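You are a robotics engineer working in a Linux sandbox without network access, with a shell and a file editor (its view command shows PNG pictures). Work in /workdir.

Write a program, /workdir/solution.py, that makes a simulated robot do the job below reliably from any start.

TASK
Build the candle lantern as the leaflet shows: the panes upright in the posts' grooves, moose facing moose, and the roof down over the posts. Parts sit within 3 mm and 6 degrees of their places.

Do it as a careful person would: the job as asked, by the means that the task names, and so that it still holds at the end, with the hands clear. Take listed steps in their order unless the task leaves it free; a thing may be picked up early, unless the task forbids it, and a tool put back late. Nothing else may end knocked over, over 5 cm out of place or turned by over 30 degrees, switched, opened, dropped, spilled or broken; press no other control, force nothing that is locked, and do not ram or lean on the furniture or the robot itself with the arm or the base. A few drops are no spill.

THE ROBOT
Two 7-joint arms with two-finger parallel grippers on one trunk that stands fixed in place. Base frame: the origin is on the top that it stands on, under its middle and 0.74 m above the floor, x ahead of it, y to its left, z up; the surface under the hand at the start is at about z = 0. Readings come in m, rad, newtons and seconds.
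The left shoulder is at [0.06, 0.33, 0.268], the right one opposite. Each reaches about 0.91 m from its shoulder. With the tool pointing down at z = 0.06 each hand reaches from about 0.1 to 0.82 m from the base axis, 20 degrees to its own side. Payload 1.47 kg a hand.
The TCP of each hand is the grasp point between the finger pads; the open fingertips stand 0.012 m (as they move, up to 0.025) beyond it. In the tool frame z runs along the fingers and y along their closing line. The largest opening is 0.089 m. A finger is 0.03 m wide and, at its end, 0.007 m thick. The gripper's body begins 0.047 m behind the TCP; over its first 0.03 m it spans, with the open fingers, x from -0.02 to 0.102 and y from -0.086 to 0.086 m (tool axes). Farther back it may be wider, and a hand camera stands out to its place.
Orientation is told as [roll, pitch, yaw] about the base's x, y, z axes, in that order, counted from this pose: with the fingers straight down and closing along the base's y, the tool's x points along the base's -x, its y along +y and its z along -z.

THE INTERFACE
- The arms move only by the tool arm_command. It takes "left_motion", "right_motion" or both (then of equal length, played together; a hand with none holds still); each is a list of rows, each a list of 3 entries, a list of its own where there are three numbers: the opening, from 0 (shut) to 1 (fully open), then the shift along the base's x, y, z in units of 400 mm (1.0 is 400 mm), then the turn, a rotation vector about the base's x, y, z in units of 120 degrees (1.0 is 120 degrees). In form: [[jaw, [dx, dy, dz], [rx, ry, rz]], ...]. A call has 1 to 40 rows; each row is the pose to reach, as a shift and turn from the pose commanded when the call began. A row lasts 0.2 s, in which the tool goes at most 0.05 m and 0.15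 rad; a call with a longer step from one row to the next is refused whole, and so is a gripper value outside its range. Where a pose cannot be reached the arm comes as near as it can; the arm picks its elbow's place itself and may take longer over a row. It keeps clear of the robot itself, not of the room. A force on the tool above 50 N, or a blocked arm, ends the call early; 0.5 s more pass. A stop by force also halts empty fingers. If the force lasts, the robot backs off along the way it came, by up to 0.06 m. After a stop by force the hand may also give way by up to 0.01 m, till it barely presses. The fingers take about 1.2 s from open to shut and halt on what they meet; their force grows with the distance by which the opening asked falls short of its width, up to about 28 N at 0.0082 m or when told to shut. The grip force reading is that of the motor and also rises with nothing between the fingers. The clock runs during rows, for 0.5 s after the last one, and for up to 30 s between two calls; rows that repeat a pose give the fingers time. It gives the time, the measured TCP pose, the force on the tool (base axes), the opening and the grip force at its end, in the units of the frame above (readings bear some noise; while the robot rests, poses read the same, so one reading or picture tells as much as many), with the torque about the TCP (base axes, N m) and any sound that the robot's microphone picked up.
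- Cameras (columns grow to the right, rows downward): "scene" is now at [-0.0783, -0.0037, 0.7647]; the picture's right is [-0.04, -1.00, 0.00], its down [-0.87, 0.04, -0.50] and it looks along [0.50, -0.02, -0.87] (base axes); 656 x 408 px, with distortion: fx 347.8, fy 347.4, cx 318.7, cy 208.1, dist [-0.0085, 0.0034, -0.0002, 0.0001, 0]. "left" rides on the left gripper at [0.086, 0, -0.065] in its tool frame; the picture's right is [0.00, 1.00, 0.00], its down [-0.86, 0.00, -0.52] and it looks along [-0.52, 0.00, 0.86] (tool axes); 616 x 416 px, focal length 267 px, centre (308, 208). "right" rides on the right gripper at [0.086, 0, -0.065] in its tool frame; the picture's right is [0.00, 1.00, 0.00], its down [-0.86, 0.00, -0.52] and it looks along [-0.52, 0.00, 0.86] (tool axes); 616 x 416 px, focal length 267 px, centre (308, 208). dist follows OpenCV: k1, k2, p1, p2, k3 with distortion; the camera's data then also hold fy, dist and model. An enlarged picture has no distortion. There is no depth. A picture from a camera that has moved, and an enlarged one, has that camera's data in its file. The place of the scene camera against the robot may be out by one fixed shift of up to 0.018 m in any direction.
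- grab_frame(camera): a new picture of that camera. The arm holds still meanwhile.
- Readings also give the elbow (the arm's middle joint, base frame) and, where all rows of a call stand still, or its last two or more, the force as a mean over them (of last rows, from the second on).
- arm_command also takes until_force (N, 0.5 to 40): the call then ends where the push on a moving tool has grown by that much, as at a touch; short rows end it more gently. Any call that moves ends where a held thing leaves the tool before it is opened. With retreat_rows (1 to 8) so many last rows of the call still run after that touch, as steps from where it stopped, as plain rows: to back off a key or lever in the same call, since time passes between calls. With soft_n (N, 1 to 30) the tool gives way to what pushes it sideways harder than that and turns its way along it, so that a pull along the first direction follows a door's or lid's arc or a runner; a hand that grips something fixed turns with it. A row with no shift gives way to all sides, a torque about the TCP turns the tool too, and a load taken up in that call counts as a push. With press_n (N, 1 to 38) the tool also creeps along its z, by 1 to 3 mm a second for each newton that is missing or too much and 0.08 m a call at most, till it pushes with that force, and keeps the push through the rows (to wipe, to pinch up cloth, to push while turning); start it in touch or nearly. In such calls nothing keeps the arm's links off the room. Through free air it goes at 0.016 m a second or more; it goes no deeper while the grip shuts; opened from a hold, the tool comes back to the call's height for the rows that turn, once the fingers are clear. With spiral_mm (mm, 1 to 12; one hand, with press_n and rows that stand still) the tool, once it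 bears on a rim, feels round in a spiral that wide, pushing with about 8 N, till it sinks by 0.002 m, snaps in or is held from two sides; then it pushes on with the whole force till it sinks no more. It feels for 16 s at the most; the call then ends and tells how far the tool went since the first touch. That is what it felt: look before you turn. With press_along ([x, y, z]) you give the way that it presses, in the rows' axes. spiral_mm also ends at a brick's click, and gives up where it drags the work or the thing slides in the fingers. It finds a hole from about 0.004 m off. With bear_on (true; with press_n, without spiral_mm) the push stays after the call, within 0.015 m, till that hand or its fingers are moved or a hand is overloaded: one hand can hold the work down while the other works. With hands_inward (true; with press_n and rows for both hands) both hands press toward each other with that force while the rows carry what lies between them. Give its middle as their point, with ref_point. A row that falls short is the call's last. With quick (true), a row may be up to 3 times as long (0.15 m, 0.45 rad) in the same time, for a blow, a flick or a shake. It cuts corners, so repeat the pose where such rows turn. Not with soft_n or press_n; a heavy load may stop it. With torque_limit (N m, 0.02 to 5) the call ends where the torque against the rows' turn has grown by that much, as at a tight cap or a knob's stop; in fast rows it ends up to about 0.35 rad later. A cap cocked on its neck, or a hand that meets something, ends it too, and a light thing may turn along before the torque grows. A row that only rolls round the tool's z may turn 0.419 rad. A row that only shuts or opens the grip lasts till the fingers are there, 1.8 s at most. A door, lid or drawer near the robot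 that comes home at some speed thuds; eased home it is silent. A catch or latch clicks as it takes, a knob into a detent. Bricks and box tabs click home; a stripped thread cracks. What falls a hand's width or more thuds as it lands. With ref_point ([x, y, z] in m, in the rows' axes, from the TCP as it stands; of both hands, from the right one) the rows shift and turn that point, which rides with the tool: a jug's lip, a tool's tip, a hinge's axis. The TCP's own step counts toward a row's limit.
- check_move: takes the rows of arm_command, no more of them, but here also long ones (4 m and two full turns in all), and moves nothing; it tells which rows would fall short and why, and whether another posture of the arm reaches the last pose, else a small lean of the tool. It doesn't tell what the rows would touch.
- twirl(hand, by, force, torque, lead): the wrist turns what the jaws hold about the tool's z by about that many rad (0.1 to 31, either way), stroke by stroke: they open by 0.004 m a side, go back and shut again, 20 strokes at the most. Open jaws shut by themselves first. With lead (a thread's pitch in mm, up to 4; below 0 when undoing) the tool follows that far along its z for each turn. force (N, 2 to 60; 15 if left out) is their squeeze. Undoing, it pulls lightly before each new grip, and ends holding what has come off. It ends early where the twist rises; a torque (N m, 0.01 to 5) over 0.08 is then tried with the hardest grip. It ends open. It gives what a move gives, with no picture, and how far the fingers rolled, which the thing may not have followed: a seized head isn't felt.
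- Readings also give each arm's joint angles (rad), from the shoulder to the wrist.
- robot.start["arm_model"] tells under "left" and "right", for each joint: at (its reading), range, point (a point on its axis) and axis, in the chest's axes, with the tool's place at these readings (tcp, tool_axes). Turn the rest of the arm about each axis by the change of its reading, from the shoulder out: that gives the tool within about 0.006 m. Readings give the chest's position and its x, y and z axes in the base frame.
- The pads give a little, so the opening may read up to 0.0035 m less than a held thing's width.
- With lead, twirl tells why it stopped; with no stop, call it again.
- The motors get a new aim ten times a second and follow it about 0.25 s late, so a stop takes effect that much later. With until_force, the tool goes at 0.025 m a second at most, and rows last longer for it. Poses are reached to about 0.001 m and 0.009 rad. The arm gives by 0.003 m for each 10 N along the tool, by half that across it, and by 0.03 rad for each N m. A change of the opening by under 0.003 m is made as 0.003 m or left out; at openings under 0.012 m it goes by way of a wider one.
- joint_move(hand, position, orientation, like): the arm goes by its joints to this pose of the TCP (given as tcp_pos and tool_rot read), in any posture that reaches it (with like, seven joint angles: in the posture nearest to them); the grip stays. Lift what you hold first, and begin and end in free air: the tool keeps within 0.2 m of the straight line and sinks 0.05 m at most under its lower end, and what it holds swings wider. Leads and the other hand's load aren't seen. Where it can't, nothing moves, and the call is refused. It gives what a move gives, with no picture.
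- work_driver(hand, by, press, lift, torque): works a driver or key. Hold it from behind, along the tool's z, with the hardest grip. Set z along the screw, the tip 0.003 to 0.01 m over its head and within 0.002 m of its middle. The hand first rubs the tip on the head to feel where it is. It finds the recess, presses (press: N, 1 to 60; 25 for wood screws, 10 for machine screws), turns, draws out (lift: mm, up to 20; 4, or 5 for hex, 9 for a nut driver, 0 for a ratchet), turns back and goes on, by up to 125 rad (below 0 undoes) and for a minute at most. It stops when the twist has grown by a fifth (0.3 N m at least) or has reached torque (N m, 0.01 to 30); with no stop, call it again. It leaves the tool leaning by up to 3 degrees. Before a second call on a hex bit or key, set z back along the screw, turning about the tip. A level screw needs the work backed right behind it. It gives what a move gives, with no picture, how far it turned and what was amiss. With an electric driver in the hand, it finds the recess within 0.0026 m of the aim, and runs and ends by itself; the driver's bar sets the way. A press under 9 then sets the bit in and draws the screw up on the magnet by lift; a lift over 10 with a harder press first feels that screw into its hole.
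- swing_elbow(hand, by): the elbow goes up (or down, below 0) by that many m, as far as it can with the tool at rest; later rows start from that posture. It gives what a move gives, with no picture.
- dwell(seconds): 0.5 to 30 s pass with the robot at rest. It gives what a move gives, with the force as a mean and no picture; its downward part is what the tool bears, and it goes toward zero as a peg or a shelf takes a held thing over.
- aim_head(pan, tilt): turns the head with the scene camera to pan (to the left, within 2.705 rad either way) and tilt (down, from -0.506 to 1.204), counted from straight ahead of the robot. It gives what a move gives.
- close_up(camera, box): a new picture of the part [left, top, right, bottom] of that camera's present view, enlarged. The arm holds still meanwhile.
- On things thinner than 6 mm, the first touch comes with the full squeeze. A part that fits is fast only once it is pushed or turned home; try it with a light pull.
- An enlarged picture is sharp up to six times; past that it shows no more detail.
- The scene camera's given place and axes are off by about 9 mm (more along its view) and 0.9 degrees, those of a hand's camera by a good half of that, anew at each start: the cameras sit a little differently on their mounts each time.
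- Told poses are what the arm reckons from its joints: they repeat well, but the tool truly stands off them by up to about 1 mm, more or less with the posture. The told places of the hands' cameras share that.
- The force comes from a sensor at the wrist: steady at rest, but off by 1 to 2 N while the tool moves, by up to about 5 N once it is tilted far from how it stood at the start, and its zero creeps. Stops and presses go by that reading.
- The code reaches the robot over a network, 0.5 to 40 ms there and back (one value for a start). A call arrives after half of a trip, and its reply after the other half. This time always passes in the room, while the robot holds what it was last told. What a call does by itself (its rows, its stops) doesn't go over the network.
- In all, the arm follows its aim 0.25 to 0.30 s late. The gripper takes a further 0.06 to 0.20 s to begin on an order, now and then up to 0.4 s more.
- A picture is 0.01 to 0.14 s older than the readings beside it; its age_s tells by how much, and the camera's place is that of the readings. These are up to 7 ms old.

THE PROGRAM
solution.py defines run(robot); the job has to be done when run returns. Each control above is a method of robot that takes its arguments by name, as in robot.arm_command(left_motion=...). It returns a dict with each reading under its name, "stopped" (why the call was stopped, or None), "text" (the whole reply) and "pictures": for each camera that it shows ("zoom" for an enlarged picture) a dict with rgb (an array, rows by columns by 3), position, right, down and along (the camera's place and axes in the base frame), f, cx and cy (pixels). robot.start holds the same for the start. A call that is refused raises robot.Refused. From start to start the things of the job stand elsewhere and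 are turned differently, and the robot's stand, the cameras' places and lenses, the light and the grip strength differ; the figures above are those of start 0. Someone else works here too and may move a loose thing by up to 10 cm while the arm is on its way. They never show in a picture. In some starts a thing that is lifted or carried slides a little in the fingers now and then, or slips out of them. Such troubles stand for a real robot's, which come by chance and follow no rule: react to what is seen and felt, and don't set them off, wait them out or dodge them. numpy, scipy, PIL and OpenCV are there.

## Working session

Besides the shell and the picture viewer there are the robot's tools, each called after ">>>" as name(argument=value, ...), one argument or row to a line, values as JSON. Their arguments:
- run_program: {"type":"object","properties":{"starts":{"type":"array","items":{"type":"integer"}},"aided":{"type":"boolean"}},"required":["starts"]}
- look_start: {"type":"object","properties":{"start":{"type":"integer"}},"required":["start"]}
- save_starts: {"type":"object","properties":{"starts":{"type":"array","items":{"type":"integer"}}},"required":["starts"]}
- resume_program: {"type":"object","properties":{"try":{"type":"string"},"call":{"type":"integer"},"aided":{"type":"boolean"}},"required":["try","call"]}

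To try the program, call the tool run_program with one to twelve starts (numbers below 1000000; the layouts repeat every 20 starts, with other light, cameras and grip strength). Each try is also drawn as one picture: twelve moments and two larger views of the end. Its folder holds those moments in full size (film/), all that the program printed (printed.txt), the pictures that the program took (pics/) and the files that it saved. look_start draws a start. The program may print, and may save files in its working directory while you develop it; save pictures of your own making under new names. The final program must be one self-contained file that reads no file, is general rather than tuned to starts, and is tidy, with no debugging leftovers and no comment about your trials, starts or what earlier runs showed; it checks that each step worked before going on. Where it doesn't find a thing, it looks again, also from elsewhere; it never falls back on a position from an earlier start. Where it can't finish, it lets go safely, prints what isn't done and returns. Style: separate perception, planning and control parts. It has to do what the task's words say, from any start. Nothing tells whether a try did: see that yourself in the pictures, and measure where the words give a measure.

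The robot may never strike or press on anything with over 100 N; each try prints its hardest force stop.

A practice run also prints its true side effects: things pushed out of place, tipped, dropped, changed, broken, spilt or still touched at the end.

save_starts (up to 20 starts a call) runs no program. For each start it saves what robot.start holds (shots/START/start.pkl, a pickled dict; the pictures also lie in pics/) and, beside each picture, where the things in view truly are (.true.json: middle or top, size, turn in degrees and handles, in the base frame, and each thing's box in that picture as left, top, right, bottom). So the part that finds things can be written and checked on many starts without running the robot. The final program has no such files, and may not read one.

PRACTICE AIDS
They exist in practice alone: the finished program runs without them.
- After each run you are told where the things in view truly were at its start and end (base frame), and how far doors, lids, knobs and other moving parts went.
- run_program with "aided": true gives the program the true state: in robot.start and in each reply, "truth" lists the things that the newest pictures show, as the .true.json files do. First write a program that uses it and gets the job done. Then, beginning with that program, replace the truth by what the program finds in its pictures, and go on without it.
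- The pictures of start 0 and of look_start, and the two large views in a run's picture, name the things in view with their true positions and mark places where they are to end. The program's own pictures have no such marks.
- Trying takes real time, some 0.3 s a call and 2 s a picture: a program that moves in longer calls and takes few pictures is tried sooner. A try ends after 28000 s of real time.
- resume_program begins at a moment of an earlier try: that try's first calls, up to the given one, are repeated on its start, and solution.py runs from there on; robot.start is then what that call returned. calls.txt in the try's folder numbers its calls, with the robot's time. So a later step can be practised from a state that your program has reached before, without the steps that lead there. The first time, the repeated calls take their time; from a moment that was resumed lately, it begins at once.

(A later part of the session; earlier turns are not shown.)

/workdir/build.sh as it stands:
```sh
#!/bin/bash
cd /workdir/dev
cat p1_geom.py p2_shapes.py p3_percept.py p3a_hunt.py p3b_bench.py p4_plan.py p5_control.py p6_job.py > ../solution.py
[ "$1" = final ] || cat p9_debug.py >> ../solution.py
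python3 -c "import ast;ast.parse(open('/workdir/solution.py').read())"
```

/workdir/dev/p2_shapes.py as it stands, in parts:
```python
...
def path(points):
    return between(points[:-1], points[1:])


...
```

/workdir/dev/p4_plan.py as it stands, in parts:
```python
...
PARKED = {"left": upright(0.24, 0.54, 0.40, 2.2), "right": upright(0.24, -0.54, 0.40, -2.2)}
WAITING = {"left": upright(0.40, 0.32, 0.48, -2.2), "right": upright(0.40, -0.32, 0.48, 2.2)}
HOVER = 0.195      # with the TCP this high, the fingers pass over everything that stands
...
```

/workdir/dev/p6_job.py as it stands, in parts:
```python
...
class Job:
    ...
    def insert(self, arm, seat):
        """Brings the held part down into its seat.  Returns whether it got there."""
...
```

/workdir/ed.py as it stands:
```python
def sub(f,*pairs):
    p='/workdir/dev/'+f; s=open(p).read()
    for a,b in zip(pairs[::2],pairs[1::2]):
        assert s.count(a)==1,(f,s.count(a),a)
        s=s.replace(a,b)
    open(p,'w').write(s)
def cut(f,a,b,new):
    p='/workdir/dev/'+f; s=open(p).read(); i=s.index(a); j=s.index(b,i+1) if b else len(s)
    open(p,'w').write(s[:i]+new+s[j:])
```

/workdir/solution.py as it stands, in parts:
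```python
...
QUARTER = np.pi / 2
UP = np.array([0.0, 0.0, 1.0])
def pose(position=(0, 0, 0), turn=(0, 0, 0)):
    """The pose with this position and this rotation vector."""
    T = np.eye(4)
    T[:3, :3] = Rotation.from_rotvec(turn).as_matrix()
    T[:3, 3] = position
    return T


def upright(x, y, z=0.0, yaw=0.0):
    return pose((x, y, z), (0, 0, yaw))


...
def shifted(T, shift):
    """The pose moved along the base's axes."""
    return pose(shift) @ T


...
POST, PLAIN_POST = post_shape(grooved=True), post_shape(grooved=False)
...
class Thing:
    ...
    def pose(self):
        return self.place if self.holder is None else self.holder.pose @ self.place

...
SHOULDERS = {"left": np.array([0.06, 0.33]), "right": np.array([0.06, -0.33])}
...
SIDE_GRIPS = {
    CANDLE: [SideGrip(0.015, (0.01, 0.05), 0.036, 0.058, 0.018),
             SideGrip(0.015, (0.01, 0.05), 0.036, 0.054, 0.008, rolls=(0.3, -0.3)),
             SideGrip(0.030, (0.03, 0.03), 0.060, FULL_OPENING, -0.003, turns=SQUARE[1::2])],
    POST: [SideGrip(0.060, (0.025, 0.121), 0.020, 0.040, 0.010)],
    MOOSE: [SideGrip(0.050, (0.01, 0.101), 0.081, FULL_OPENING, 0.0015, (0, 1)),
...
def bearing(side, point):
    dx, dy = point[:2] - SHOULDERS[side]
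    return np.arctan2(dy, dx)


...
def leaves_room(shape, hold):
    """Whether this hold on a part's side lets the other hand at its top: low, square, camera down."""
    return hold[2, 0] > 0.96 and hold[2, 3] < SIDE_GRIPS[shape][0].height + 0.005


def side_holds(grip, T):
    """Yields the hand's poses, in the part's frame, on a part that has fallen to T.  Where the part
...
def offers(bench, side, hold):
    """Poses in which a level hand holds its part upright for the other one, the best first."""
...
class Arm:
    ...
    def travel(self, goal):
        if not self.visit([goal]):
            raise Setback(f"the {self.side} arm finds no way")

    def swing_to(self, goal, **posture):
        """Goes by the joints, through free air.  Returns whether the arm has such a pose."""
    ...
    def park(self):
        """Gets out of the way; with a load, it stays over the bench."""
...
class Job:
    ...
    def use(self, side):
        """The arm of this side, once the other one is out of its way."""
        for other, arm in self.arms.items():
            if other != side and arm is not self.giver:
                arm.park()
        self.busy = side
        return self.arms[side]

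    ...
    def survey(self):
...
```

>>> run_program(
  starts=[0,4,7,8,9,21,22,23],
  aided=true,
)

```text
start 0: the program ran to its end; ended at 844 s after 735 calls; force stops 0; side effects: none; picture: runs/027_start0/film.png
truly, at the start (base frame, m): lantern base middle [0.344, -0.007, 0.017], turned 77.0 degrees; pillar candle middle [0.524, 0.261, 0.03], turned 84.0 degrees; grooved post middle [0.3, 0.28, 0.075], turned -59.0 degrees; grooved post middle [0.351, 0.311, 0.075], turned 31.0 degrees; grooved post middle [0.331, 0.229, 0.075], turned 31.0 degrees; grooved post middle [0.382, 0.26, 0.075], turned -149.0 degrees; moose pane middle [0.387, -0.234, 0.062], turned -66.0 degrees; pine pane middle [0.427, -0.325, 0.062], turned -66.0 degrees; moose pane middle [0.478, -0.303, 0.062], turned -66.0 degrees; pine pane middle [0.438, -0.211, 0.062], turned -66.0 degrees; copper roof middle [0.231, -0.232, 0.035], turned 81.0 degrees; pane block middle [0.432, -0.268, 0.012], turned -66.0 degrees; lantern leaflet middle [0.641, 0.01, 0.133], turned -89.0 degrees; post block middle [0.341, 0.27, 0.012], turned -59.0 degrees
truly, at the end (base frame, m): lantern base middle [0.344, -0.007, 0.017], turned 77.0 degrees; pillar candle middle [0.343, -0.008, 0.052], turned 21.0 degrees; grooved post middle [0.379, -0.062, 0.073], turned -103.0 degrees; grooved post middle [0.399, 0.028, 0.073], turned -12.0 degrees; grooved post middle [0.309, 0.048, 0.073], turned 77.0 degrees; grooved post middle [0.289, -0.042, 0.073], turned 168.0 degrees; moose pane middle [0.389, -0.017, 0.078], turned -102.0 degrees; pine pane middle [0.354, 0.037, 0.078], turned -12.0 degrees; moose pane middle [0.299, 0.003, 0.078], turned 78.0 degrees; pine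 pane middle [0.334, -0.052, 0.078], turned -12.0 degrees; copper roof middle [0.344, -0.007, 0.16], turned 77.0 degrees; pressure gauge middle [0.276, 0.64, 0.021], turned -90.0 degrees; filter pad middle [0.451, 0.537, 0.071], turned -90.0 degrees; hollow frame middle [0.451, 0.572, 0.071], turned -90.0 degrees; end plate middle [0.451, 0.502, 0.071], turned -90.0 degrees; filter pad middle [0.451, 0.607, 0.071], turned -90.0 degrees
Setback: INJECTED drop of candle
  search: candle fallen [567. 288.  20.] lean 87
Setback: the left arm cannot hold the candle up
Setback: INJECTED drop of post
  search: post fallen [272. 305.  16.] lean 91
Setback: INJECTED drop of pine pane
  search: pine pane fallen [ 393. -215.   27.] lean 90
Setback: INJECTED drop of roof
  search: roof standing [ 232. -228.   32.] lean 0
The lantern is built.
real 1316s, 671 calls

start 4: the program ran to its end; ended at 1348 s after 999 calls; force stops 0; side effects: none; picture: runs/027_start4/film.png
truly, at the start (base frame, m): lantern base middle [0.358, 0.018, 0.017], turned 1.0 degrees; pillar candle middle [0.202, 0.049, 0.03], turned 129.0 degrees; grooved post middle [0.301, 0.231, 0.075], turned -120.0 degrees; grooved post middle [0.353, 0.2, 0.075], turned -30.0 degrees; grooved post middle [0.271, 0.179, 0.075], turned -30.0 degrees; grooved post middle [0.323, 0.149, 0.075], turned 150.0 degrees; moose pane middle [0.394, -0.197, 0.062], turned -93.0 degrees; pine pane middle [0.389, -0.296, 0.062], turned -93.0 degrees; moose pane middle [0.444, -0.299, 0.062], turned -93.0 degrees; pine pane middle [0.45, -0.2, 0.062], turned -93.0 degrees; copper roof middle [0.128, -0.174, 0.035], turned -35.0 degrees; lantern leaflet middle [0.561, 0.122, 0.133], turned -91.0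 degrees; pane block middle [0.419, -0.248, 0.012], turned -93.0 degrees; post block middle [0.312, 0.19, 0.012], turned -120.0 degrees
truly, at the end (base frame, m): lantern base middle [0.358, 0.018, 0.017], turned 1.0 degrees; pillar candle middle [0.358, 0.018, 0.052], turned 164.0 degrees; grooved post middle [0.313, -0.029, 0.073], turned -178.0 degrees; grooved post middle [0.405, -0.028, 0.073], turned -91.0 degrees; grooved post middle [0.312, 0.064, 0.073], turned 91.0 degrees; grooved post middle [0.404, 0.065, 0.073], turned 1.0 degrees; moose pane middle [0.404, 0.019, 0.078], turned -89.0 degrees; pine pane middle [0.35, -0.374, 0.016], turned 11.0 degrees; moose pane middle [0.312, 0.018, 0.078], turned -89.0 degrees; pine pane middle [0.447, -0.198, 0.062], turned -92.0 degrees; copper roof middle [0.128, -0.174, 0.035], turned -35.0 degrees; filter pad middle [0.401, 0.537, 0.071], turned -90.0 degrees; hollow frame middle [0.401, 0.572, 0.071], turned -90.0 degrees; end plate middle [0.401, 0.502, 0.071], turned -90.0 degrees; filter pad middle [0.401, 0.607, 0.071], turned -90.0 degrees; pressure gauge middle [0.226, 0.64, 0.021], turned -90.0 degrees
Setback: INJECTED drop of candle
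  search: candle fallen [255.  60.  19.] lean 85
Setback: the left arm cannot hold the candle up
Setback: the left arm cannot hold the candle up
Setback: INJECTED drop of post
  search: post fallen [315. 252.  29.] lean 104
Setback: the left arm cannot hold the post up
Setback: the left arm cannot hold the post up
Setback: the left arm cannot hold the post up
Setback: the left arm cannot hold the post up
Setback: the post slipped out of the fingers
  search: post fallen [240.   4.  10.] lean 90
Setback: the left arm cannot hold the post up
Setback: INJECTED drop of pine pane
  search: pine pane fallen [ 326. -376.   15.] lean 89
Setback: the fingers missed the pine pane
  search: pine pane fallen [ 333. -376.   16.] lean 90
Setback: the fingers missed the pine pane
  search: pine pane fallen [ 333. -375.   17.] lean 89
Setback: the right arm was stopped: stopped in row 2 (right hand): the held thing left the tool; the commanded pose is now the measured one
  search: pine pane fallen [ 342. -376.   18.] lean 89
Setback: the right arm finds no way
  search: pine pane fallen [ 342. -376.   17.] lean 89
Setback: the fingers missed the pine pane
  search: pine pane fallen [ 342. -376.   17.] lean 90
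Setback: the fingers missed the pine pane
  search: pine pane fallen [ 344. -376.   16.] lean 89
Setback: the fingers missed the pine pane
Not done: pine pane, pine pane, roof
real 1941s, 807 calls

start 7: the program ran to its end; ended at 1073 s after 804 calls; force stops 0; side effects: none; picture: runs/027_start7/film.png
truly, at the start (base frame, m): lantern base middle [0.179, 0.084, 0.017], turned -49.0 degrees; pillar candle middle [0.375, -0.077, 0.03], turned 78.0 degrees; grooved post middle [0.288, 0.336, 0.075], turned -118.0 degrees; grooved post middle [0.341, 0.308, 0.075], turned -28.0 degrees; grooved post middle [0.26, 0.283, 0.075], turned -28.0 degrees; grooved post middle [0.313, 0.255, 0.075], turned 152.0 degrees; moose pane middle [0.27, -0.185, 0.062], turned -82.0 degrees; pine pane middle [0.283, -0.284, 0.062], turned -82.0 degrees; moose pane middle [0.338, -0.276, 0.062], turned -82.0 degrees; pine pane middle [0.325, -0.177, 0.062], turned -82.0 degrees; copper roof middle [0.055, -0.145, 0.035], turned -116.0 degrees; lantern leaflet middle [0.549, 0.052, 0.133], turned -88.0 degrees; post block middle [0.301, 0.296, 0.012], turned -118.0 degrees; pane block middle [0.304, -0.23, 0.012], turned -82.0 degrees; end plate middle [0.351, 0.552, 0.071], turned -90.0 degrees; filter pad middle [0.351, 0.587, 0.071], turned -90.0 degrees
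truly, at the end (base frame, m): lantern base middle [0.179, 0.084, 0.017], turned -49.0 degrees; pillar candle middle [0.179, 0.084, 0.052], turned -37.0 degrees; grooved post middle [0.175, 0.018, 0.073], turned -139.0 degrees; grooved post middle [0.244, 0.079, 0.073], turned -49.0 degrees; grooved post middle [0.114, 0.088, 0.073], turned 131.0 degrees; moose pane middle [0.145, 0.054, 0.078], turned -49.0 degrees; pine pane middle [0.21, 0.049, 0.078], turned -139.0 degrees; copper roof middle [0.179, 0.085, 0.16], turned -139.0 degrees; end plate middle [0.351, 0.552, 0.071], turned -90.0 degrees; filter pad middle [0.351, 0.587, 0.071], turned -90.0 degrees; hollow frame middle [0.351, 0.622, 0.071], turned -90.0 degrees; filter pad middle [0.351, 0.657, 0.071], turned -90.0 degrees; waffle plate middle [0.351, 0.692, 0.071], turned 90.0 degrees; filter pad middle [0.351, 0.727, 0.071], turned -90.0 degrees; pressure gauge middle [0.176, 0.69, 0.021], turned -90.0 degrees; slotted block middle [0.351, 0.64, 0.015], turned -90.0 degrees
Setback: the candle is not between the fingers
  search: candle standing [371.   7.  30.] lean 0
Setback: INJECTED drop of candle
  search: candle fallen [358.  56.  21.] lean 90
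Setback: the left arm falls short
Setback: INJECTED drop of post
  search: post fallen [373. 218.  25.] lean 101
Setback: the right arm cannot hold the post up
Setback: INJECTED drop of moose pane
  search: moose pane fallen [ 339. -280.   27.] lean 90
Setback: the right arm cannot hold the moose pane up
Setback: the right arm cannot hold the moose pane up
Setback: the right arm was stopped: stopped in row 2 (right hand): the held thing left the tool; the commanded pose is now the measured one
  search: moose pane fallen [ 463. -303.    2.] lean 90
Setback: the moose pane slipped out of the fingers
  search: moose pane fallen [378. 220.   3.] lean 91
Setback: the pane keeps moving in the fingers
Setback: INJECTED drop of roof
  search: roof standing [  37. -145.   32.] lean 0
The lantern is built.
real 1605s, 707 calls

start 8: the program ran to its end; ended at 747 s after 540 calls; force stops 0; side effects: none; picture: runs/027_start8/film.png
truly, at the start (base frame, m): lantern base middle [0.356, 0.063, 0.017], turned 65.0 degrees; pillar candle middle [0.232, -0.006, 0.03], turned -83.0 degrees; grooved post middle [0.224, 0.258, 0.075], turned -94.0 degrees; grooved post middle [0.284, 0.254, 0.075], turned -4.0 degrees; grooved post middle [0.22, 0.198, 0.075], turned -4.0 degrees; grooved post middle [0.28, 0.194, 0.075], turned 176.0 degrees; moose pane middle [0.355, -0.113, 0.062], turned -97.0 degrees; pine pane middle [0.344, -0.212, 0.062], turned -97.0 degrees; moose pane middle [0.399, -0.218, 0.062], turned -97.0 degrees; pine pane middle [0.411, -0.119, 0.062], turned -97.0 degrees; copper roof middle [0.179, -0.131, 0.035], turned -46.0 degrees; lantern leaflet middle [0.563, -0.044, 0.133], turned -93.0 degrees; pane block middle [0.377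, -0.165, 0.012], turned -97.0 degrees; post block middle [0.252, 0.226, 0.012], turned -94.0 degrees; end plate middle [0.401, 0.552, 0.071], turned -90.0 degrees; filter pad middle [0.401, 0.587, 0.071], turned -90.0 degrees
truly, at the end (base frame, m): lantern base middle [0.357, 0.062, 0.017], turned 65.0 degrees; grooved post middle [0.418, 0.085, 0.073], turned -25.0 degrees; grooved post middle [0.379, 0.001, 0.073], turned -115.0 degrees; grooved post middle [0.335, 0.124, 0.073], turned 65.0 degrees; grooved post middle [0.296, 0.04, 0.073], turned 156.0 degrees; moose pane middle [0.377, 0.104, 0.078], turned -25.0 degrees; pine pane middle [0.316, 0.082, 0.078], turned -116.0 degrees; moose pane middle [0.338, 0.021, 0.078], turned 155.0 degrees; pine pane middle [0.399, 0.044, 0.078], turned -115.0 degrees; copper roof middle [0.358, 0.063, 0.16], turned -25.0 degrees; end plate middle [0.401, 0.552, 0.071], turned -90.0 degrees; filter pad middle [0.401, 0.587, 0.071], turned -90.0 degrees; hollow frame middle [0.401, 0.622, 0.071], turned -90.0 degrees; filter pad middle [0.401, 0.657, 0.071], turned -90.0 degrees; pressure gauge middle [0.226, 0.69, 0.021], turned -90.0 degrees; waffle plate middle [0.401, 0.692, 0.071], turned 90.0 degrees
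Setback: the candle is not between the fingers
  search: candle standing [295. -65.  30.] lean 0
Setback: the candle is not between the fingers
  search: candle standing [295. -65.  30.] lean 0
Setback: INJECTED drop of candle
  search: candle standing [294. -68.  30.] lean 0
Setback: INJECTED drop of post
  search: post fallen [318. 325.  19.] lean 96
Setback: INJECTED drop of pine pane
  search: pine pane fallen [ 391. -128.   27.] lean 89
Setback: INJECTED drop of roof
  search: roof standing [ 176. -127.   32.] lean 0
The lantern is built.
real 1075s, 513 calls

start 9: the program ran to its end; ended at 705 s after 527 calls; force stops 0; side effects: none; picture: runs/027_start9/film.png
truly, at the start (base frame, m): lantern base middle [0.36, 0.062, 0.017], turned 53.0 degrees; pillar candle middle [0.505, -0.142, 0.03], turned 119.0 degrees; grooved post middle [0.258, 0.252, 0.075], turned -82.0 degrees; grooved post middle [0.318, 0.26, 0.075], turned 8.0 degrees; grooved post middle [0.267, 0.192, 0.075], turned 8.0 degrees; grooved post middle [0.326, 0.201, 0.075], turned -172.0 degrees; moose pane middle [0.34, -0.179, 0.062], turned -104.0 degrees; pine pane middle [0.316, -0.277, 0.062], turned -104.0 degrees; moose pane middle [0.371, -0.29, 0.062], turned -104.0 degrees; pine pane middle [0.394, -0.192, 0.062], turned -104.0 degrees; copper roof middle [0.171, -0.174, 0.035], turned 125.0 degrees; pane block middle [0.355, -0.235, 0.012], turned -104.0 degrees; post block middle [0.292, 0.226, 0.012], turned -82.0 degrees; lantern leaflet middle [0.65, 0.02, 0.133], turned -90.0 degrees; end plate middle [0.451, 0.502, 0.071], turned -90.0 degrees; filter pad middle [0.451, 0.537, 0.071], turned -90.0 degrees
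truly, at the end (base frame, m): lantern base middle [0.36, 0.062, 0.017], turned 53.0 degrees; pillar candle middle [0.36, 0.063, 0.052], turned 85.0 degrees; grooved post middle [0.425, 0.071, 0.073], turned -37.0 degrees; grooved post middle [0.295, 0.054, 0.073], turned 142.0 degrees; grooved post middle [0.351, 0.127, 0.073], turned 53.0 degrees; grooved post middle [0.368, -0.002, 0.073], turned -127.0 degrees; moose pane middle [0.332, 0.027, 0.078], turned -38.0 degrees; pine pane middle [0.324, 0.091, 0.078], turned -128.0 degrees; moose pane middle [0.388, 0.098, 0.078], turned -37.0 degrees; pine pane middle [0.397, 0.035, 0.078], turned -128.0 degrees; copper roof middle [0.36, 0.063, 0.16], turned 143.0 degrees; pressure gauge middle [0.276, 0.64, 0.021], turned -90.0 degrees; filter pad middle [0.451, 0.537, 0.071], turned -90.0 degrees; hollow frame middle [0.451, 0.572, 0.071], turned -90.0 degrees; end plate middle [0.451, 0.502, 0.071], turned -90.0 degrees; filter pad middle [0.451, 0.607, 0.071], turned -90.0 degrees
Setback: INJECTED drop of candle
  search: candle standing [ 504. -145.   30.] lean 0
Setback: INJECTED drop of post
  search: post fallen [240. 294.  13.] lean 90
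Setback: INJECTED drop of moose pane
  search: moose pane fallen [ 437. -299.   16.] lean 106
Setback: INJECTED drop of roof
  search: roof standing [ 173. -170.   32.] lean 0
The lantern is built.
real 1042s, 496 calls

start 21: the program ran to its end; ended at 874 s after 652 calls; force stops 0; side effects: none; picture: runs/027_start21/film.png
truly, at the start (base frame, m): lantern base middle [0.36, 0.036, 0.017], turned 91.0 degrees; pillar candle middle [0.486, 0.109, 0.03], turned 21.0 degrees; grooved post middle [0.401, 0.284, 0.075], turned -103.0 degrees; grooved post middle [0.459, 0.271, 0.075], turned -13.0 degrees; grooved post middle [0.387, 0.226, 0.075], turned -13.0 degrees; grooved post middle [0.446, 0.212, 0.075], turned 167.0 degrees; moose pane middle [0.401, -0.244, 0.062], turned -63.0 degrees; pine pane middle [0.445, -0.333, 0.062], turned -63.0 degrees; moose pane middle [0.495, -0.308, 0.062], turned -63.0 degrees; pine pane middle [0.451, -0.219, 0.062], turned -63.0 degrees; copper roof middle [0.128, -0.127, 0.035], turned 9.0 degrees; pane block middle [0.448, -0.276, 0.012], turned -63.0 degrees; post block middle [0.423, 0.248, 0.012], turned -103.0 degrees; lantern leaflet middle [0.641, 0.07, 0.133], turned -95.0 degrees
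truly, at the end (base frame, m): lantern base middle [0.36, 0.036, 0.017], turned 92.0 degrees; pillar candle middle [0.359, 0.036, 0.052], turned -67.0 degrees; grooved post middle [0.315, -0.012, 0.073], turned -179.0 degrees; grooved post middle [0.312, 0.08, 0.073], turned 92.0 degrees; grooved post middle [0.404, 0.083, 0.073], turned 2.0 degrees; grooved post middle [0.407, -0.009, 0.073], turned -88.0 degrees; moose pane middle [0.406, 0.037, 0.078], turned -88.0 degrees; pine pane middle [0.362, -0.011, 0.078], turned 2.0 degrees; moose pane middle [0.314, 0.034, 0.078], turned 92.0 degrees; pine pane middle [0.313, -0.291, 0.002], turned -104.0 degrees; copper roof middle [0.128, -0.127, 0.035], turned 9.0 degrees; pressure gauge middle [0.276, 0.64, 0.021], turned -90.0 degrees; filter pad middle [0.451, 0.537, 0.071], turned -90.0 degrees; hollow frame middle [0.451, 0.572, 0.071], turned -90.0 degrees; end plate middle [0.451, 0.502, 0.071], turned -90.0 degrees; filter pad middle [0.451, 0.607, 0.071], turned -90.0 degrees
Setback: INJECTED drop of candle
  search: candle fallen [510.  17.  21.] lean 93
Setback: INJECTED drop of post
  search: post fallen [442. 110.  11.] lean 89
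Setback: INJECTED drop of pine pane
  search: pine pane fallen [ 316. -108.    3.] lean 90
Setback: the left arm was stopped: stopped in row 2 (left hand): the held thing left the tool; the commanded pose is now the measured one
  search: pine pane fallen [ 312. -105.    4.] lean 90
Setback: the right arm cannot hold the pine pane up
Setback: the pine pane slipped out of the fingers
  search: pine pane fallen [ 300. -324.    3.] lean 91
Setback: the fingers missed the pine pane
  search: pine pane fallen [ 264. -234.    3.] lean 89
Setback: the pine pane slipped out of the fingers
  search: pine pane fallen [ 358. -361.    3.] lean 90
Setback: the right arm cannot hold the pine pane up
Setback: the pine pane slipped out of the fingers
Not done: pine pane, roof
real 1274s, 575 calls

start 22: the program ran to its end; ended at 1205 s after 841 calls; force stops 0; side effects: none; picture: runs/027_start22/film.png
truly, at the start (base frame, m): lantern base middle [0.173, 0.182, 0.017], turned 53.0 degrees; pillar candle middle [0.432, 0.108, 0.03], turned -107.0 degrees; grooved post middle [0.371, 0.268, 0.075], turned -75.0 degrees; grooved post middle [0.429, 0.283, 0.075], turned 15.0 degrees; grooved post middle [0.386, 0.21, 0.075], turned 15.0 degrees; grooved post middle [0.444, 0.225, 0.075], turned -165.0 degrees; moose pane middle [0.326, -0.146, 0.062], turned -80.0 degrees; pine pane middle [0.344, -0.245, 0.062], turned -80.0 degrees; moose pane middle [0.398, -0.235, 0.062], turned -80.0 degrees; pine pane middle [0.381, -0.137, 0.062], turned -80.0 degrees; copper roof middle [0.195, -0.164, 0.035], turned 145.0 degrees; post block middle [0.408, 0.247, 0.012], turned -75.0 degrees; pane block middle [0.362, -0.191, 0.012], turned -80.0 degrees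; lantern leaflet middle [0.609, 0.003, 0.133], turned -89.0 degrees; end plate middle [0.451, 0.502, 0.071], turned -90.0 degrees; filter pad middle [0.451, 0.537, 0.071], turned -90.0 degrees
truly, at the end (base frame, m): lantern base middle [0.174, 0.182, 0.017], turned 52.0 degrees; pillar candle middle [0.174, 0.182, 0.052], turned 94.0 degrees; grooved post middle [0.11, 0.174, 0.073], turned 144.0 degrees; grooved post middle [0.167, 0.246, 0.073], turned 52.0 degrees; grooved post middle [0.239, 0.189, 0.073], turned -38.0 degrees; grooved post middle [0.182, 0.117, 0.073], turned -129.0 degrees; moose pane middle [0.21, 0.153, 0.078], turned 51.0 degrees; pine pane middle [0.146, 0.146, 0.078], turned -39.0 degrees; copper roof middle [0.174, 0.182, 0.16], turned 141.0 degrees; pressure gauge middle [0.276, 0.64, 0.021], turned -90.0 degrees; filter pad middle [0.451, 0.537, 0.071], turned -90.0 degrees; hollow frame middle [0.451, 0.572, 0.071], turned -90.0 degrees; end plate middle [0.451, 0.502, 0.071], turned -90.0 degrees; filter pad middle [0.451, 0.607, 0.071], turned -90.0 degrees; waffle plate middle [0.451, 0.642, 0.071], turned 90.0 degrees; filter pad middle [0.451, 0.677, 0.071], turned -90.0 degrees
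Setback: INJECTED drop of candle
  search: candle fallen [479. 113.  18.] lean 88
Setback: the right arm cannot hold the candle up
Setback: the fingers missed the candle
  search: candle fallen [168.  -8.  21.] lean 92
Setback: INJECTED drop of post
  search: post fallen [493. 230.  15.] lean 89
  search: post fallen [492. 228.  14.] lean 90
  search: post fallen [481. 351.  12.] lean 90
Setback: INJECTED drop of moose pane
  search: moose pane fallen [ 272. -148.   32.] lean 88
Setback: the right arm cannot hold the moose pane up
Setback: the moose pane is not between the fingers
  search: moose pane standing [ 397. -236.   62.] lean 1
Setback: INJECTED drop of roof
  search: roof standing [ 200. -164.   32.] lean 0
The lantern is built.
real 1757s, 761 calls

start 23: the program ran to its end; ended at 923 s after 767 calls; force stops 0; side effects: none; picture: runs/027_start23/film.png
truly, at the start (base frame, m): lantern base middle [0.369, 0.071, 0.017], turned -180.0 degrees; pillar candle middle [0.223, 0.361, 0.03], turned -104.0 degrees; grooved post middle [0.282, 0.262, 0.075], turned -92.0 degrees; grooved post middle [0.342, 0.26, 0.075], turned -2.0 degrees; grooved post middle [0.28, 0.202, 0.075], turned -2.0 degrees; grooved post middle [0.34, 0.2, 0.075], turned 178.0 degrees; moose pane middle [0.347, -0.122, 0.062], turned -87.0 degrees; pine pane middle [0.353, -0.222, 0.062], turned -87.0 degrees; moose pane middle [0.409, -0.218, 0.062], turned -87.0 degrees; pine pane middle [0.402, -0.118, 0.062], turned -87.0 degrees; copper roof middle [0.208, -0.292, 0.035], turned -56.0 degrees; pane block middle [0.378, -0.17, 0.012], turned -87.0 degrees; post block middle [0.311, 0.231, 0.012], turned -92.0 degrees; lantern leaflet middle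 [0.55, 0.02, 0.133], turned -90.0 degrees; end plate middle [0.351, 0.502, 0.071], turned -90.0 degrees
truly, at the end (base frame, m): lantern base middle [0.369, 0.071, 0.017], turned -180.0 degrees; pillar candle middle [0.369, 0.071, 0.052], turned -174.0 degrees; grooved post middle [0.324, 0.024, 0.073], turned -180.0 degrees; grooved post middle [0.323, 0.116, 0.073], turned 91.0 degrees; grooved post middle [0.416, 0.025, 0.073], turned -90.0 degrees; grooved post middle [0.415, 0.117, 0.073], turned 1.0 degrees; moose pane middle [0.415, 0.072, 0.078], turned -90.0 degrees; pine pane middle [0.37, 0.116, 0.078], turned 1.0 degrees; moose pane middle [0.323, 0.07, 0.078], turned -89.0 degrees; pine pane middle [0.37, 0.024, 0.078], turned 1.0 degrees; copper roof middle [0.369, 0.07, 0.16], turned 91.0 degrees; filter pad middle [0.351, 0.537, 0.071], turned -90.0 degrees; hollow frame middle [0.351, 0.572, 0.071], turned -90.0 degrees; end plate middle [0.351, 0.502, 0.071], turned -90.0 degrees; filter pad middle [0.351, 0.607, 0.071], turned -90.0 degrees; waffle plate middle [0.351, 0.642, 0.071], turned 90.0 degrees
Setback: INJECTED drop of candle
  search: candle fallen [218. 415.  17.] lean 88
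Setback: INJECTED drop of post
  search: post fallen [339. 126.  32.] lean 91
Setback: the left arm falls short
Setback: the moose pane slipped out of the fingers
  search: moose pane standing [ 343. -121.   62.] lean 2
Setback: INJECTED drop of pine pane
  search: pine pane standing [ 358. -226.   62.] lean 3
Setback: the pine pane is not between the fingers
  search: pine pane fallen [ 408. -233.   26.] lean 90
Setback: the roof slipped out of the fingers
  search: roof standing [ 211. -286.   32.] lean 0
The lantern is built.
real 1383s, 722 calls
```

```bash
cd /workdir && grep -h REFUSED runs/027_*/log.txt | sed 's/^ *[0-9]* c[0-9]* //' | cut -c1-260 | sed 's/[0-9.-]\+/N/g' | sort | uniq -c | sort -rn | head; echo; for s in 0 4 7 8 9 21 22 23; do echo "== $s"; grep -E "HAND_OVER|joint_move|cannot hold" runs/027_start$s/log.txt | sed 's/^ *[0-9]* c[0-9]* //' | cut -c1-50 | uniq -c | awk '{printf "%s|", $0} END {print ""}' | sed 's/  */ /g' | cut -c1-900; done; echo 026; grep -h REFUSED runs/026_*/log.txt | sed 's/^ *[0-9]* c[0-9]* //' | cut -c1-260 | sed 's/[0-9.-]\+/N/g' | sort | uniq -c | sort -rn | head
```

```text
    501 REFUSED joint_move it found no way there; nothing moved

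== 0
 1 HAND_OVER left| 20 REFUSED joint_move it found no way there; nothing | 1 SETBACK the left arm cannot hold the candle up| 1 HAND_OVER left| 17 REFUSED joint_move it found no way there; nothing | 2 joint_move None| 1 HAND_OVER left| 17 REFUSED joint_move it found no way there; nothing | 2 joint_move None| 1 HAND_OVER right| 1 REFUSED joint_move it found no way there; nothing | 2 joint_move None|
== 4
 1 HAND_OVER left| 20 REFUSED joint_move it found no way there; nothing | 1 SETBACK the left arm cannot hold the candle up| 1 HAND_OVER left| 20 REFUSED joint_move it found no way there; nothing | 1 SETBACK the left arm cannot hold the candle up| 1 HAND_OVER left| 18 REFUSED joint_move it found no way there; nothing | 2 joint_move None| 1 HAND_OVER left| 20 REFUSED joint_move it found no way there; nothing | 1 SETBACK the left arm cannot hold the post up| 1 HAND_OVER left| 20 REFUSED joint_move it found no way there; nothing | 1 SETBACK the left arm cannot hold the post up| 1 HAND_OVER left| 20 REFUSED joint_move it found no way there; nothing | 1 SETBACK the left arm cannot hold the post up| 1 HAND_OVER left| 20 REFUSED joint_move it found no way there; nothing | 1 SETBACK the left arm cannot hold the post up| 2 HAND_OVER left| 20 REFUSED joint_move it found no way there; nothing | 1 SE
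== 7
 1 HAND_OVER left| 3 REFUSED joint_move it found no way there; nothing | 2 joint_move None| 1 HAND_OVER right| 20 REFUSED joint_move it found no way there; nothing | 1 SETBACK the right arm cannot hold the post up| 1 HAND_OVER right| 1 REFUSED joint_move it found no way there; nothing | 2 joint_move None| 1 HAND_OVER right| 20 REFUSED joint_move it found no way there; nothing | 1 SETBACK the right arm cannot hold the moose pane u| 1 HAND_OVER right| 20 REFUSED joint_move it found no way there; nothing | 1 SETBACK the right arm cannot hold the moose pane u| 1 HAND_OVER right| 17 REFUSED joint_move it found no way there; nothing | 1 joint_move stopped (right hand): the held thing | 1 HAND_OVER right| 2 joint_move None|
== 8
 1 HAND_OVER left| 6 REFUSED joint_move it found no way there; nothing | 2 joint_move None| 1 HAND_OVER left| 13 REFUSED joint_move it found no way there; nothing | 2 joint_move None|
== 9
 1 HAND_OVER left| 6 REFUSED joint_move it found no way there; nothing | 2 joint_move None| 1 HAND_OVER right| 18 REFUSED joint_move it found no way there; nothing | 2 joint_move None|
== 21
 1 HAND_OVER left| 11 REFUSED joint_move it found no way there; nothing | 2 joint_move None| 1 HAND_OVER left| 11 REFUSED joint_move it found no way there; nothing | 2 joint_move None| 1 HAND_OVER right| 20 REFUSED joint_move it found no way there; nothing | 1 SETBACK the right arm cannot hold the pine pane up| 2 HAND_OVER right| 20 REFUSED joint_move it found no way there; nothing | 1 SETBACK the right arm cannot hold the pine pane up|
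== 22
 1 HAND_OVER right| 20 REFUSED joint_move it found no way there; nothing | 1 SETBACK the right arm cannot hold the candle up| 1 HAND_OVER right| 3 REFUSED joint_move it found no way there; nothing | 2 joint_move None| 1 HAND_OVER right| 5 REFUSED joint_move it found no way there; nothing | 2 joint_move None| 1 HAND_OVER right| 20 REFUSED joint_move it found no way there; nothing | 1 SETBACK the right arm cannot hold the moose pane u| 1 HAND_OVER right| 15 REFUSED joint_move it found no way there; nothing | 2 joint_move None|
== 23
 1 HAND_OVER left| 7 REFUSED joint_move it found no way there; nothing | 2 joint_move None| 1 HAND_OVER left| 11 REFUSED joint_move it found no way there; nothing | 2 joint_move None| 1 HAND_OVER right| 16 REFUSED joint_move it found no way there; nothing | 2 joint_move None|
026
```

```bash
cd /workdir && ./build.sh final && cat >> solution.py <<'E'

def run(robot):
    job = Job(robot); job.survey(); bench = job.bench
    T = pose((0.3, 0, 0.01), (QUARTER, 0, 0))
    holds = [h for h in side_holds(SIDE_GRIPS[POST][0], T) if leaves_room(POST, h)][:3]
    for side in ("left", "right"):
        arm = job.use(side); m = np.sign(SHOULDERS[side][1])
        for (x, y, z) in ((0.40, 0.32, 0.48), (0.36, 0.32, 0.42), (0.34, 0.38, 0.44)):
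            for roll in (0.8, 1.34, 2.0, 2.6):
                W = upright(x, m * y, z, bearing(side, np.array([x, m * y])) + m * roll)
                out = []
                try:
                    for hold in holds:
                        arm.travel(W)
                        for k, goal in enumerate(offers(bench, side, hold)[:20]):
                            if arm.swing_to(shifted(goal, 0.06 * UP)):
                                back = arm.swing_to(W, like=arm.rest)
                                out.append((k, back))
                                if not back: arm.park()
                                break
                        else: out.append(None)
                except Setback as e: out.append(str(e))
                print(side, x, y, z, roll, out)
        arm.park()
E
```

```text
(no output)
```

>>> run_program(
  starts=[1],
  aided=true,
)

```text
start 1: the program ran to its end; ended at 564 s after 301 calls; force stops 0; side effects: none; picture: runs/028_start1/film.png
truly, at the start (base frame, m): lantern base middle [0.36, 0.036, 0.017], turned 91.0 degrees; pillar candle middle [0.486, 0.109, 0.03], turned 21.0 degrees; grooved post middle [0.401, 0.284, 0.075], turned -103.0 degrees; grooved post middle [0.459, 0.271, 0.075], turned -13.0 degrees; grooved post middle [0.387, 0.226, 0.075], turned -13.0 degrees; grooved post middle [0.446, 0.212, 0.075], turned 167.0 degrees; moose pane middle [0.401, -0.244, 0.062], turned -63.0 degrees; pine pane middle [0.445, -0.333, 0.062], turned -63.0 degrees; moose pane middle [0.495, -0.308, 0.062], turned -63.0 degrees; pine pane middle [0.451, -0.219, 0.062], turned -63.0 degrees; copper roof middle [0.128, -0.127, 0.035], turned 9.0 degrees; pane block middle [0.448, -0.276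, 0.012], turned -63.0 degrees; post block middle [0.423, 0.248, 0.012], turned -103.0 degrees; lantern leaflet middle [0.641, 0.07, 0.133], turned -95.0 degrees; end plate middle [0.451, 0.502, 0.071], turned -90.0 degrees
truly, at the end (base frame, m): lantern base middle [0.36, 0.036, 0.017], turned 91.0 degrees; pillar candle middle [0.486, 0.109, 0.03], turned 21.0 degrees; grooved post middle [0.401, 0.284, 0.075], turned -103.0 degrees; grooved post middle [0.459, 0.271, 0.075], turned -13.0 degrees; grooved post middle [0.387, 0.226, 0.075], turned -13.0 degrees; grooved post middle [0.446, 0.212, 0.075], turned 167.0 degrees; moose pane middle [0.401, -0.244, 0.062], turned -63.0 degrees; pine pane middle [0.445, -0.333, 0.062], turned -63.0 degrees; moose pane middle [0.495, -0.308, 0.062], turned -63.0 degrees; pine pane middle [0.451, -0.219, 0.062], turned -63.0 degrees; copper roof middle [0.128, -0.127, 0.035], turned 9.0 degrees; pressure gauge middle [0.276, 0.64, 0.021], turned -90.0 degrees; filter pad middle [0.451, 0.537, 0.071], turned -90.0 degrees; hollow frame middle [0.451, 0.572, 0.071], turned -90.0 degrees; end plate middle [0.451, 0.502, 0.071], turned -90.0 degrees; filter pad middle [0.451, 0.607, 0.071], turned -90.0 degrees
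left 0.4 0.32 0.48 0.8 [(0, np.True_), (0, np.True_), (0, np.True_)]
left 0.4 0.32 0.48 1.34 [(0, np.True_), (0, np.True_), (0, np.True_)]
left 0.4 0.32 0.48 2.0 [(0, np.True_), (0, np.True_), (0, np.True_)]
left 0.4 0.32 0.48 2.6 [(0, np.True_), (0, np.True_), (0, np.True_)]
left 0.36 0.32 0.42 0.8 [(0, False), (0, np.True_), (0, np.True_)]
left 0.36 0.32 0.42 1.34 [(0, np.True_), (0, np.True_), (0, np.True_)]
left 0.36 0.32 0.42 2.0 [(0, np.True_), (0, np.True_), (0, np.True_)]
left 0.36 0.32 0.42 2.6 [(0, np.True_), (0, np.True_), (0, np.True_)]
left 0.34 0.38 0.44 0.8 [(0, np.True_), (0, np.True_), (0, np.True_)]
left 0.34 0.38 0.44 1.34 [(0, np.True_), (0, np.True_), (0, np.True_)]
left 0.34 0.38 0.44 2.0 [(0, np.True_), (0, np.True_), (0, np.True_)]
left 0.34 0.38 0.44 2.6 [(0, np.True_), (0, np.True_), (0, np.True_)]
right 0.4 0.32 0.48 0.8 [(0, np.True_), (0, np.True_), (0, np.True_)]
right 0.4 0.32 0.48 1.34 [(0, np.True_), (0, np.True_), (0, np.True_)]
right 0.4 0.32 0.48 2.0 [(0, np.True_), (0, np.True_), (0, np.True_)]
right 0.4 0.32 0.48 2.6 [(0, np.True_), (0, np.True_), (0, np.True_)]
right 0.36 0.32 0.42 0.8 [(0, np.True_), (0, np.True_), (0, np.True_)]
right 0.36 0.32 0.42 1.34 [(0, np.True_), (0, np.True_), (0, np.True_)]
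right 0.36 0.32 0.42 2.0 [(0, np.True_), (0, np.True_), (0, np.True_)]
right 0.36 0.32 0.42 2.6 [(0, np.True_), (0, np.True_), (0, np.True_)]
right 0.34 0.38 0.44 0.8 [(0, np.True_), (0, np.True_), (0, np.True_)]
right 0.34 0.38 0.44 1.34 [(0, np.True_), (0, np.True_), (0, np.True_)]
right 0.34 0.38 0.44 2.0 [(0, np.True_), (0, np.True_), (0, np.True_)]
right 0.34 0.38 0.44 2.6 [(0, np.True_), (0, np.True_), (0, np.True_)]
```

```bash
cd /workdir && grep -n "^WAITING" dev/p4_plan.py && python3 - <<'E'
import sys; sys.path.insert(0,'/workdir')
from ed import *
sub('p4_plan.py', '''upright(0.40, 0.32, 0.48, -2.2), "right": upright(0.40, -0.32, 0.48, 2.2)}''', '''upright(0.40, 0.32, 0.48, 2.0), "right": upright(0.40, -0.32, 0.48, -2.0)}''')
E
grep -n "^WAITING" dev/p4_plan.py; ./build.sh; ./ctx runs/027_start4 'fingers missed the pine' 22 2 1 | cut -c1-230
```

```text
10:WAITING = {"left": upright(0.40, 0.32, 0.48, -2.2), "right": upright(0.40, -0.32, 0.48, 2.2)}
10:WAITING = {"left": upright(0.40, 0.32, 0.48, 2.0), "right": upright(0.40, -0.32, 0.48, -2.0)}ls: cannot access 'runs/runs/027_start4/log.txt': No such file or directory
sed: invalid option -- '2'
Usage: sed [OPTION]... {script-only-if-no-other-script} [input-file]...

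  -n, --quiet, --silent
                 suppress automatic printing of pattern space
      --debug
                 annotate program execution
  -e script, --expression=script
                 add the script to the commands to be executed
  -f script-file, --file=script-file
                 add the contents of script-file to the commands to be executed
  --follow-symlinks
                 follow symlinks when processing in place
  -i[SUFFIX], --in-place[=SUFFIX]
                 edit files in place (makes backup if SUFFIX supplied)
  -l N, --line-length=N
                 specify the desired line-wrap length for the 'l' command
  --posix
                 disable all GNU extensions.
  -E, -r, --regexp-extended
                 use extended regular expressions in the script
                 (for portability use POSIX -E).
  -s, --separate
                 consider files as separate rather than as a single,
                 continuous long stream.
      --sandbox
                 operate in sandbox mode (disable e/r/w commands).
  -u, --unbuffered
                 load minimal amounts of data from the input files and flush
                 the output buffers more often
  -z, --null-data
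                 separate lines by NUL characters
      --help     display this help and exit
      --version  output version information and exit

If no -e, --expression, -f, or --file option is given, then the first
non-option argument is taken as the sed script to interpret.  All
remaining arguments are names of input files; if no input files are
specified, then the standard input is read.

GNU sed home page: <https://www.gnu.org/software/sed/>.
General help using GNU software: <https://www.gnu.org/gethelp/>.
```

```bash
cd /workdir && ./ctx runs/027_start8 'candle is not between' 22 2 2 | cut -c1-200; echo ------; ./ctx runs/027_start22 'moose pane is not between' 16 2 1 | cut -c1-200
```

```text
------ls: cannot access 'runs/runs/027_start8/log.txt': No such file or directory
sed: invalid option -- '2'
Usage: sed [OPTION]... {script-only-if-no-other-script} [input-file]...

  -n, --quiet, --silent
                 suppress automatic printing of pattern space
      --debug
                 annotate program execution
  -e script, --expression=script
                 add the script to the commands to be executed
  -f script-file, --file=script-file
                 add the contents of script-file to the commands to be executed
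  --follow-symlinks
                 follow symlinks when processing in place
  -i[SUFFIX], --in-place[=SUFFIX]
                 edit files in place (makes backup if SUFFIX supplied)
  -l N, --line-length=N
                 specify the desired line-wrap length for the 'l' command
  --posix
                 disable all GNU extensions.
  -E, -r, --regexp-extended
                 use extended regular expressions in the script
                 (for portability use POSIX -E).
  -s, --separate
                 consider files as separate rather than as a single,
                 continuous long stream.
      --sandbox
                 operate in sandbox mode (disable e/r/w commands).
  -u, --unbuffered
                 load minimal amounts of data from the input files and flush
                 the output buffers more often
  -z, --null-data
                 separate lines by NUL characters
      --help     display this help and exit
      --version  output version information and exit

If no -e, --expression, -f, or --file option is given, then the first
non-option argument is taken as the sed script to interpret.  All
remaining arguments are names of input files; if no input files are
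specified, then the standard input is read.

GNU sed home page: <https://www.gnu.org/software/sed/>.
General help using GNU software: <https://www.gnu.org/gethelp/>.
ls: cannot access 'runs/runs/027_start22/log.txt': No such file or directory
sed: invalid option -- '1'
Usage: sed [OPTION]... {script-only-if-no-other-script} [input-file]...

  -n, --quiet, --silent
                 suppress automatic printing of pattern space
      --debug
                 annotate program execution
  -e script, --expression=script
                 add the script to the commands to be executed
  -f script-file, --file=script-file
                 add the contents of script-file to the commands to be executed
  --follow-symlinks
                 follow symlinks when processing in place
  -i[SUFFIX], --in-place[=SUFFIX]
                 edit files in place (makes backup if SUFFIX supplied)
  -l N, --line-length=N
                 specify the desired line-wrap length for the 'l' command
  --posix
                 disable all GNU extensions.
  -E, -r, --regexp-extended
                 use extended regular expressions in the script
                 (for portability use POSIX -E).
  -s, --separate
                 consider files as separate rather than as a single,
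                 continuous long stream.
      --sandbox
                 operate in sandbox mode (disable e/r/w commands).
  -u, --unbuffered
                 load minimal amounts of data from the input files and flush
                 the output buffers more often
  -z, --null-data
                 separate lines by NUL characters
      --help     display this help and exit
      --version  output version information and exit

If no -e, --expression, -f, or --file option is given, then the first
non-option argument is taken as the sed script to interpret.  All
remaining arguments are names of input files; if no input files are
specified, then the standard input is read.

GNU sed home page: <https://www.gnu.org/software/sed/>.
General help using GNU software: <https://www.gnu.org/gethelp/>.
```

```bash
cd /workdir && ./ctx 027_start4 'fingers missed the pine' 22 2 1 | cut -c1-200
```

```text
c623 r 34 [313.4 -319.1 195.1] [0.0, 0.005, 1.151] F [0.6, -1.3, 1.0] w 0.0888 e0.47 
c624 fit v102 pane s0.53 n144 [383.3 -297.3 6. ] y87.6 r[-0. -8.] d [-3.1 2. 0. ] [-8. 0. -0.]
c624 hunt 1 s1.25 [323.56 -373.52 19.68] lean 88
c624 INSPECT right patch of the bench 
c626 r 15 [353. -378.2 194.5] [-0.002, -0.002, 2.977] F [0.5, -1.4, 0.9] w 0.0888 e0.54 
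c629 r 9 [342.8 -350.5 194.8] [0.002, 0.0, -2.258] F [0.5, -1.2, 0.9] w 0.0888 e0.53 
c630 hunt 3 s1.44 [325.94 -375.57 15.39] lean 89
c630 searched False True [325.94 -375.57 15.39] lean 89
c630 TRUTH search pine pane [327. -376. 14.] tilt 90 yaw -3.0 | err [-1.06 0.43 1.39] lean 89
c630 TAKE 
c631 plan 9.11 right SIDE w0.081 [321.6 -372.3 30. ] y-89.3 r[159. -295.]
c631 INSPECT right pine pane 
c633 r 6 [328. -289.9 194.6] [-0.002, -0.002, -1.557] F [0.8, -1.2, 1.3] w 0.024 e0.53 
c634 fit v103 pine pane s0.95 n174 [330.1 -320.7 12.2] y177.7 r[999. -41.] d [-0.9 3.5 1. ] [-6. 2. 16.]
c635 plan 9.66 right SIDE w0.081 [323.2 -373.5 26.9] y-89.2 r[164. -311.]
c637 r 9 [306.4 -372.7 79.8] [0.321, 0.175, -1.551] F [0.9, -1.6, 1.3] w 0.0888 e0.37 
c637 TRUTH side pine pane [327. -376. 14.] tilt 90 yaw -3.0 | err [0.8 -0.65 -1.7 ] lean 90
c638 r 10 g4 [321.6 -374. 32.2] [0.321, 0.173, -1.551] F [0.7, -1.5, 1.4] w 0.0888 e0.40 
c639 r 14 g3 [322.3 -373.5 29.3] [0.319, 0.171, -1.552] F [0.1, -1.7, 2.3] w 0.0888 e0.40 TOUCH row 7
c640 r 1 [321.1 -373.2 32.5] [0.321, 0.173, -1.552] F [0.6, -1.5, 1.2] w 0.0888 e0.40 
c641 r 2 [321.2 -373.5 32.6] [0.321, 0.164, -1.551] F [0.1, -1.7, 2.0] w 0.0693 e0.40 
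c642 r 2 [321.2 -373.6 32.5] [0.323, 0.173, -1.552] F [0.5, -1.7, 1.2] w 0.0888 e0.40 
c642 SETBACK the fingers missed the pine pane
c642 TAKE_STOCK
c644 r 14 [240.3 -540.4 400.5] [0.0, -0.005, -2.201] F [0.4, -1.2, 0.9] w 0.0888 e0.47 
```

```bash
cd /workdir && ./ctx 027_start8 'candle is not between' 20 2 2 | cut -c1-200; echo ------; ./ctx 027_start22 'moose pane is not between' 14 2 1 | cut -c1-200
```

```text
c52 fit v15 roof s0.48 n116 [191.4 -114.3 0. ] y43.9  d [-4.4 -11.3 0. ] [0. 0. 76.]
c52 FETCH 
c52 SEARCH candle
c53 fit v16 candle s0.88 n48 [294.2 -64.2 0. ] y0.0  d [2.2 -1.2 0. ] [0. 0. 0.]
c53 fit v16 candle s0.39 n51 [274.5 -61.6 0. ] y0.0  d [9.5 1.4 0. ] [0. 0. 0.]
c53 INSPECT right candle 
c55 r 16 [313.9 -41.4 194.2] [0.006, -0.005, -2.292] F [0.1, 0.1, -0.3] w 0.0889 e0.56 
c56 fit v17 candle s0.82 n205 [295.4 -64.5 0. ] y0.0  d [1.2 -0.3 0. ] [0. 0. 0.]
c56 searched False False [295.39 -64.51 30. ] lean 0
c56 TRUTH search pillar candle [296. -66. 30.] tilt 0 yaw -80.0 | err [-0.61 1.49 0. ] lean 0
c56 TAKE 
c57 plan 3.80 right [295.4 -64.5 52. ] y-15.0  [355.8 63.3 74. ] y-40.0 
c57 INSPECT right candle 
c59 r 17 [267. -56.5 195. ] [0.004, 0.002, -0.26] F [0.2, -0.4, 0.4] w 0.058 e0.51 
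c60 fit v18 candle s0.75 n212 [298. -64.6 0. ] y0.0  d [2.6 -0.1 0. ] [0. 0. 0.]
c61 plan 4.80 right [298. -64.6 52. ] y-15.0 r[-89. -331.] [355.8 63.3 74. ] y-25.0 r[-145. -311.]
c63 r 8 [298.4 -65.5 107.2] [-0.003, -0.349, -0.264] F [0.2, -0.1, -0.1] w 0.058 e0.55 
c63 PICK_BY_TOP right 
c64 r 12 g6 [297.8 -64.3 52.2] [-0.002, -0.349, -0.262] F [-0.1, -0.1, -0.4] w 0.058 e0.56 
c65 fit v19 candle s0.54 n225 [297.9 -65. 0. ] y0.0  d [-0.1 -0.3 0. ] [0. 0. 1.]
c65 SETBACK the candle is not between the fingers
c65 TAKE_STOCK
c67 r 24 [240.4 -538.9 400.1] [0.0, 0.0, -2.201] F [0.1, 0.2, -0.2] w 0.058 e0.41 
------
c566 check left hand would fall short: (row 4: the arm would meet the robot's body; short by 0.005 m and 0.0 rad; another posture of the arm reaches the last pose)
c567 plan 6.43 left [400.4 -231.1 106. ] y101.2  [139.1 211.6 122. ] y-128.8 
c567 INSPECT left moose pane 
c568 check left hand would fall short: (row 12: the arm is stretched; short by 0.009 m and 0.017 rad; no clear posture reaches the last pose from here; it does with the tool t
c569 check left hand would fall short: (row 15: the arm is stretched; short by 0.004 m and 0.0 rad; no clear posture reaches the last pose from here; it does with the tool tur
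c570 check left hand would fall short: (row 12: the arm is stretched; short by 0.028 m and 0.052 rad; no clear posture reaches the last pose from here; it does with the tool t
c571 check left hand would fall short: (row 15: the arm is stretched; short by 0.004 m and 0.0 rad; no clear posture reaches the last pose from here; it does with the tool tur
c573 l 12 [485.4 -228.4 196.5] [0.003, 0.004, 2.813] F [-0.6, -0.3, 0.7] w 0.0241 e0.35 
c574 fit v91 pane s0.62 n143 [399.4 -235.2 6. ] y100.8 r[12. -61.] d [-3.8 2.3 0. ] [-62. 0. -7.]
c575 plan 6.48 left [398.8 -235.3 106. ] y100.8  [139.1 211.6 122. ] y51.2 
c577 l 12 [400.5 -236.5 159.5] [-0.002, -0.003, 1.761] F [0.1, 0.3, 0.1] w 0.0241 e0.45 
c577 PICK_BY_TOP left 
c578 l 11 g6 [399.4 -235.1 105.8] [-0.004, -0.003, 1.761] F [-0.2, 0.5, 0.1] w 0.0241 e0.44 
c579 fit v92 moose pane s0.51 n131 [402.6 -234.6 6.2] y100.5 r[12. -61.] d [-0. -3.3 0. ] [-0. 0. -5.]
c579 SETBACK the moose pane is not between the fingers
c579 TAKE_STOCK
c581 l 28 [239.4 540.6 399.9] [0.0, -0.005, 2.197] F [0.1, 0.2, 0.2] w 0.0241 e0.48 
```

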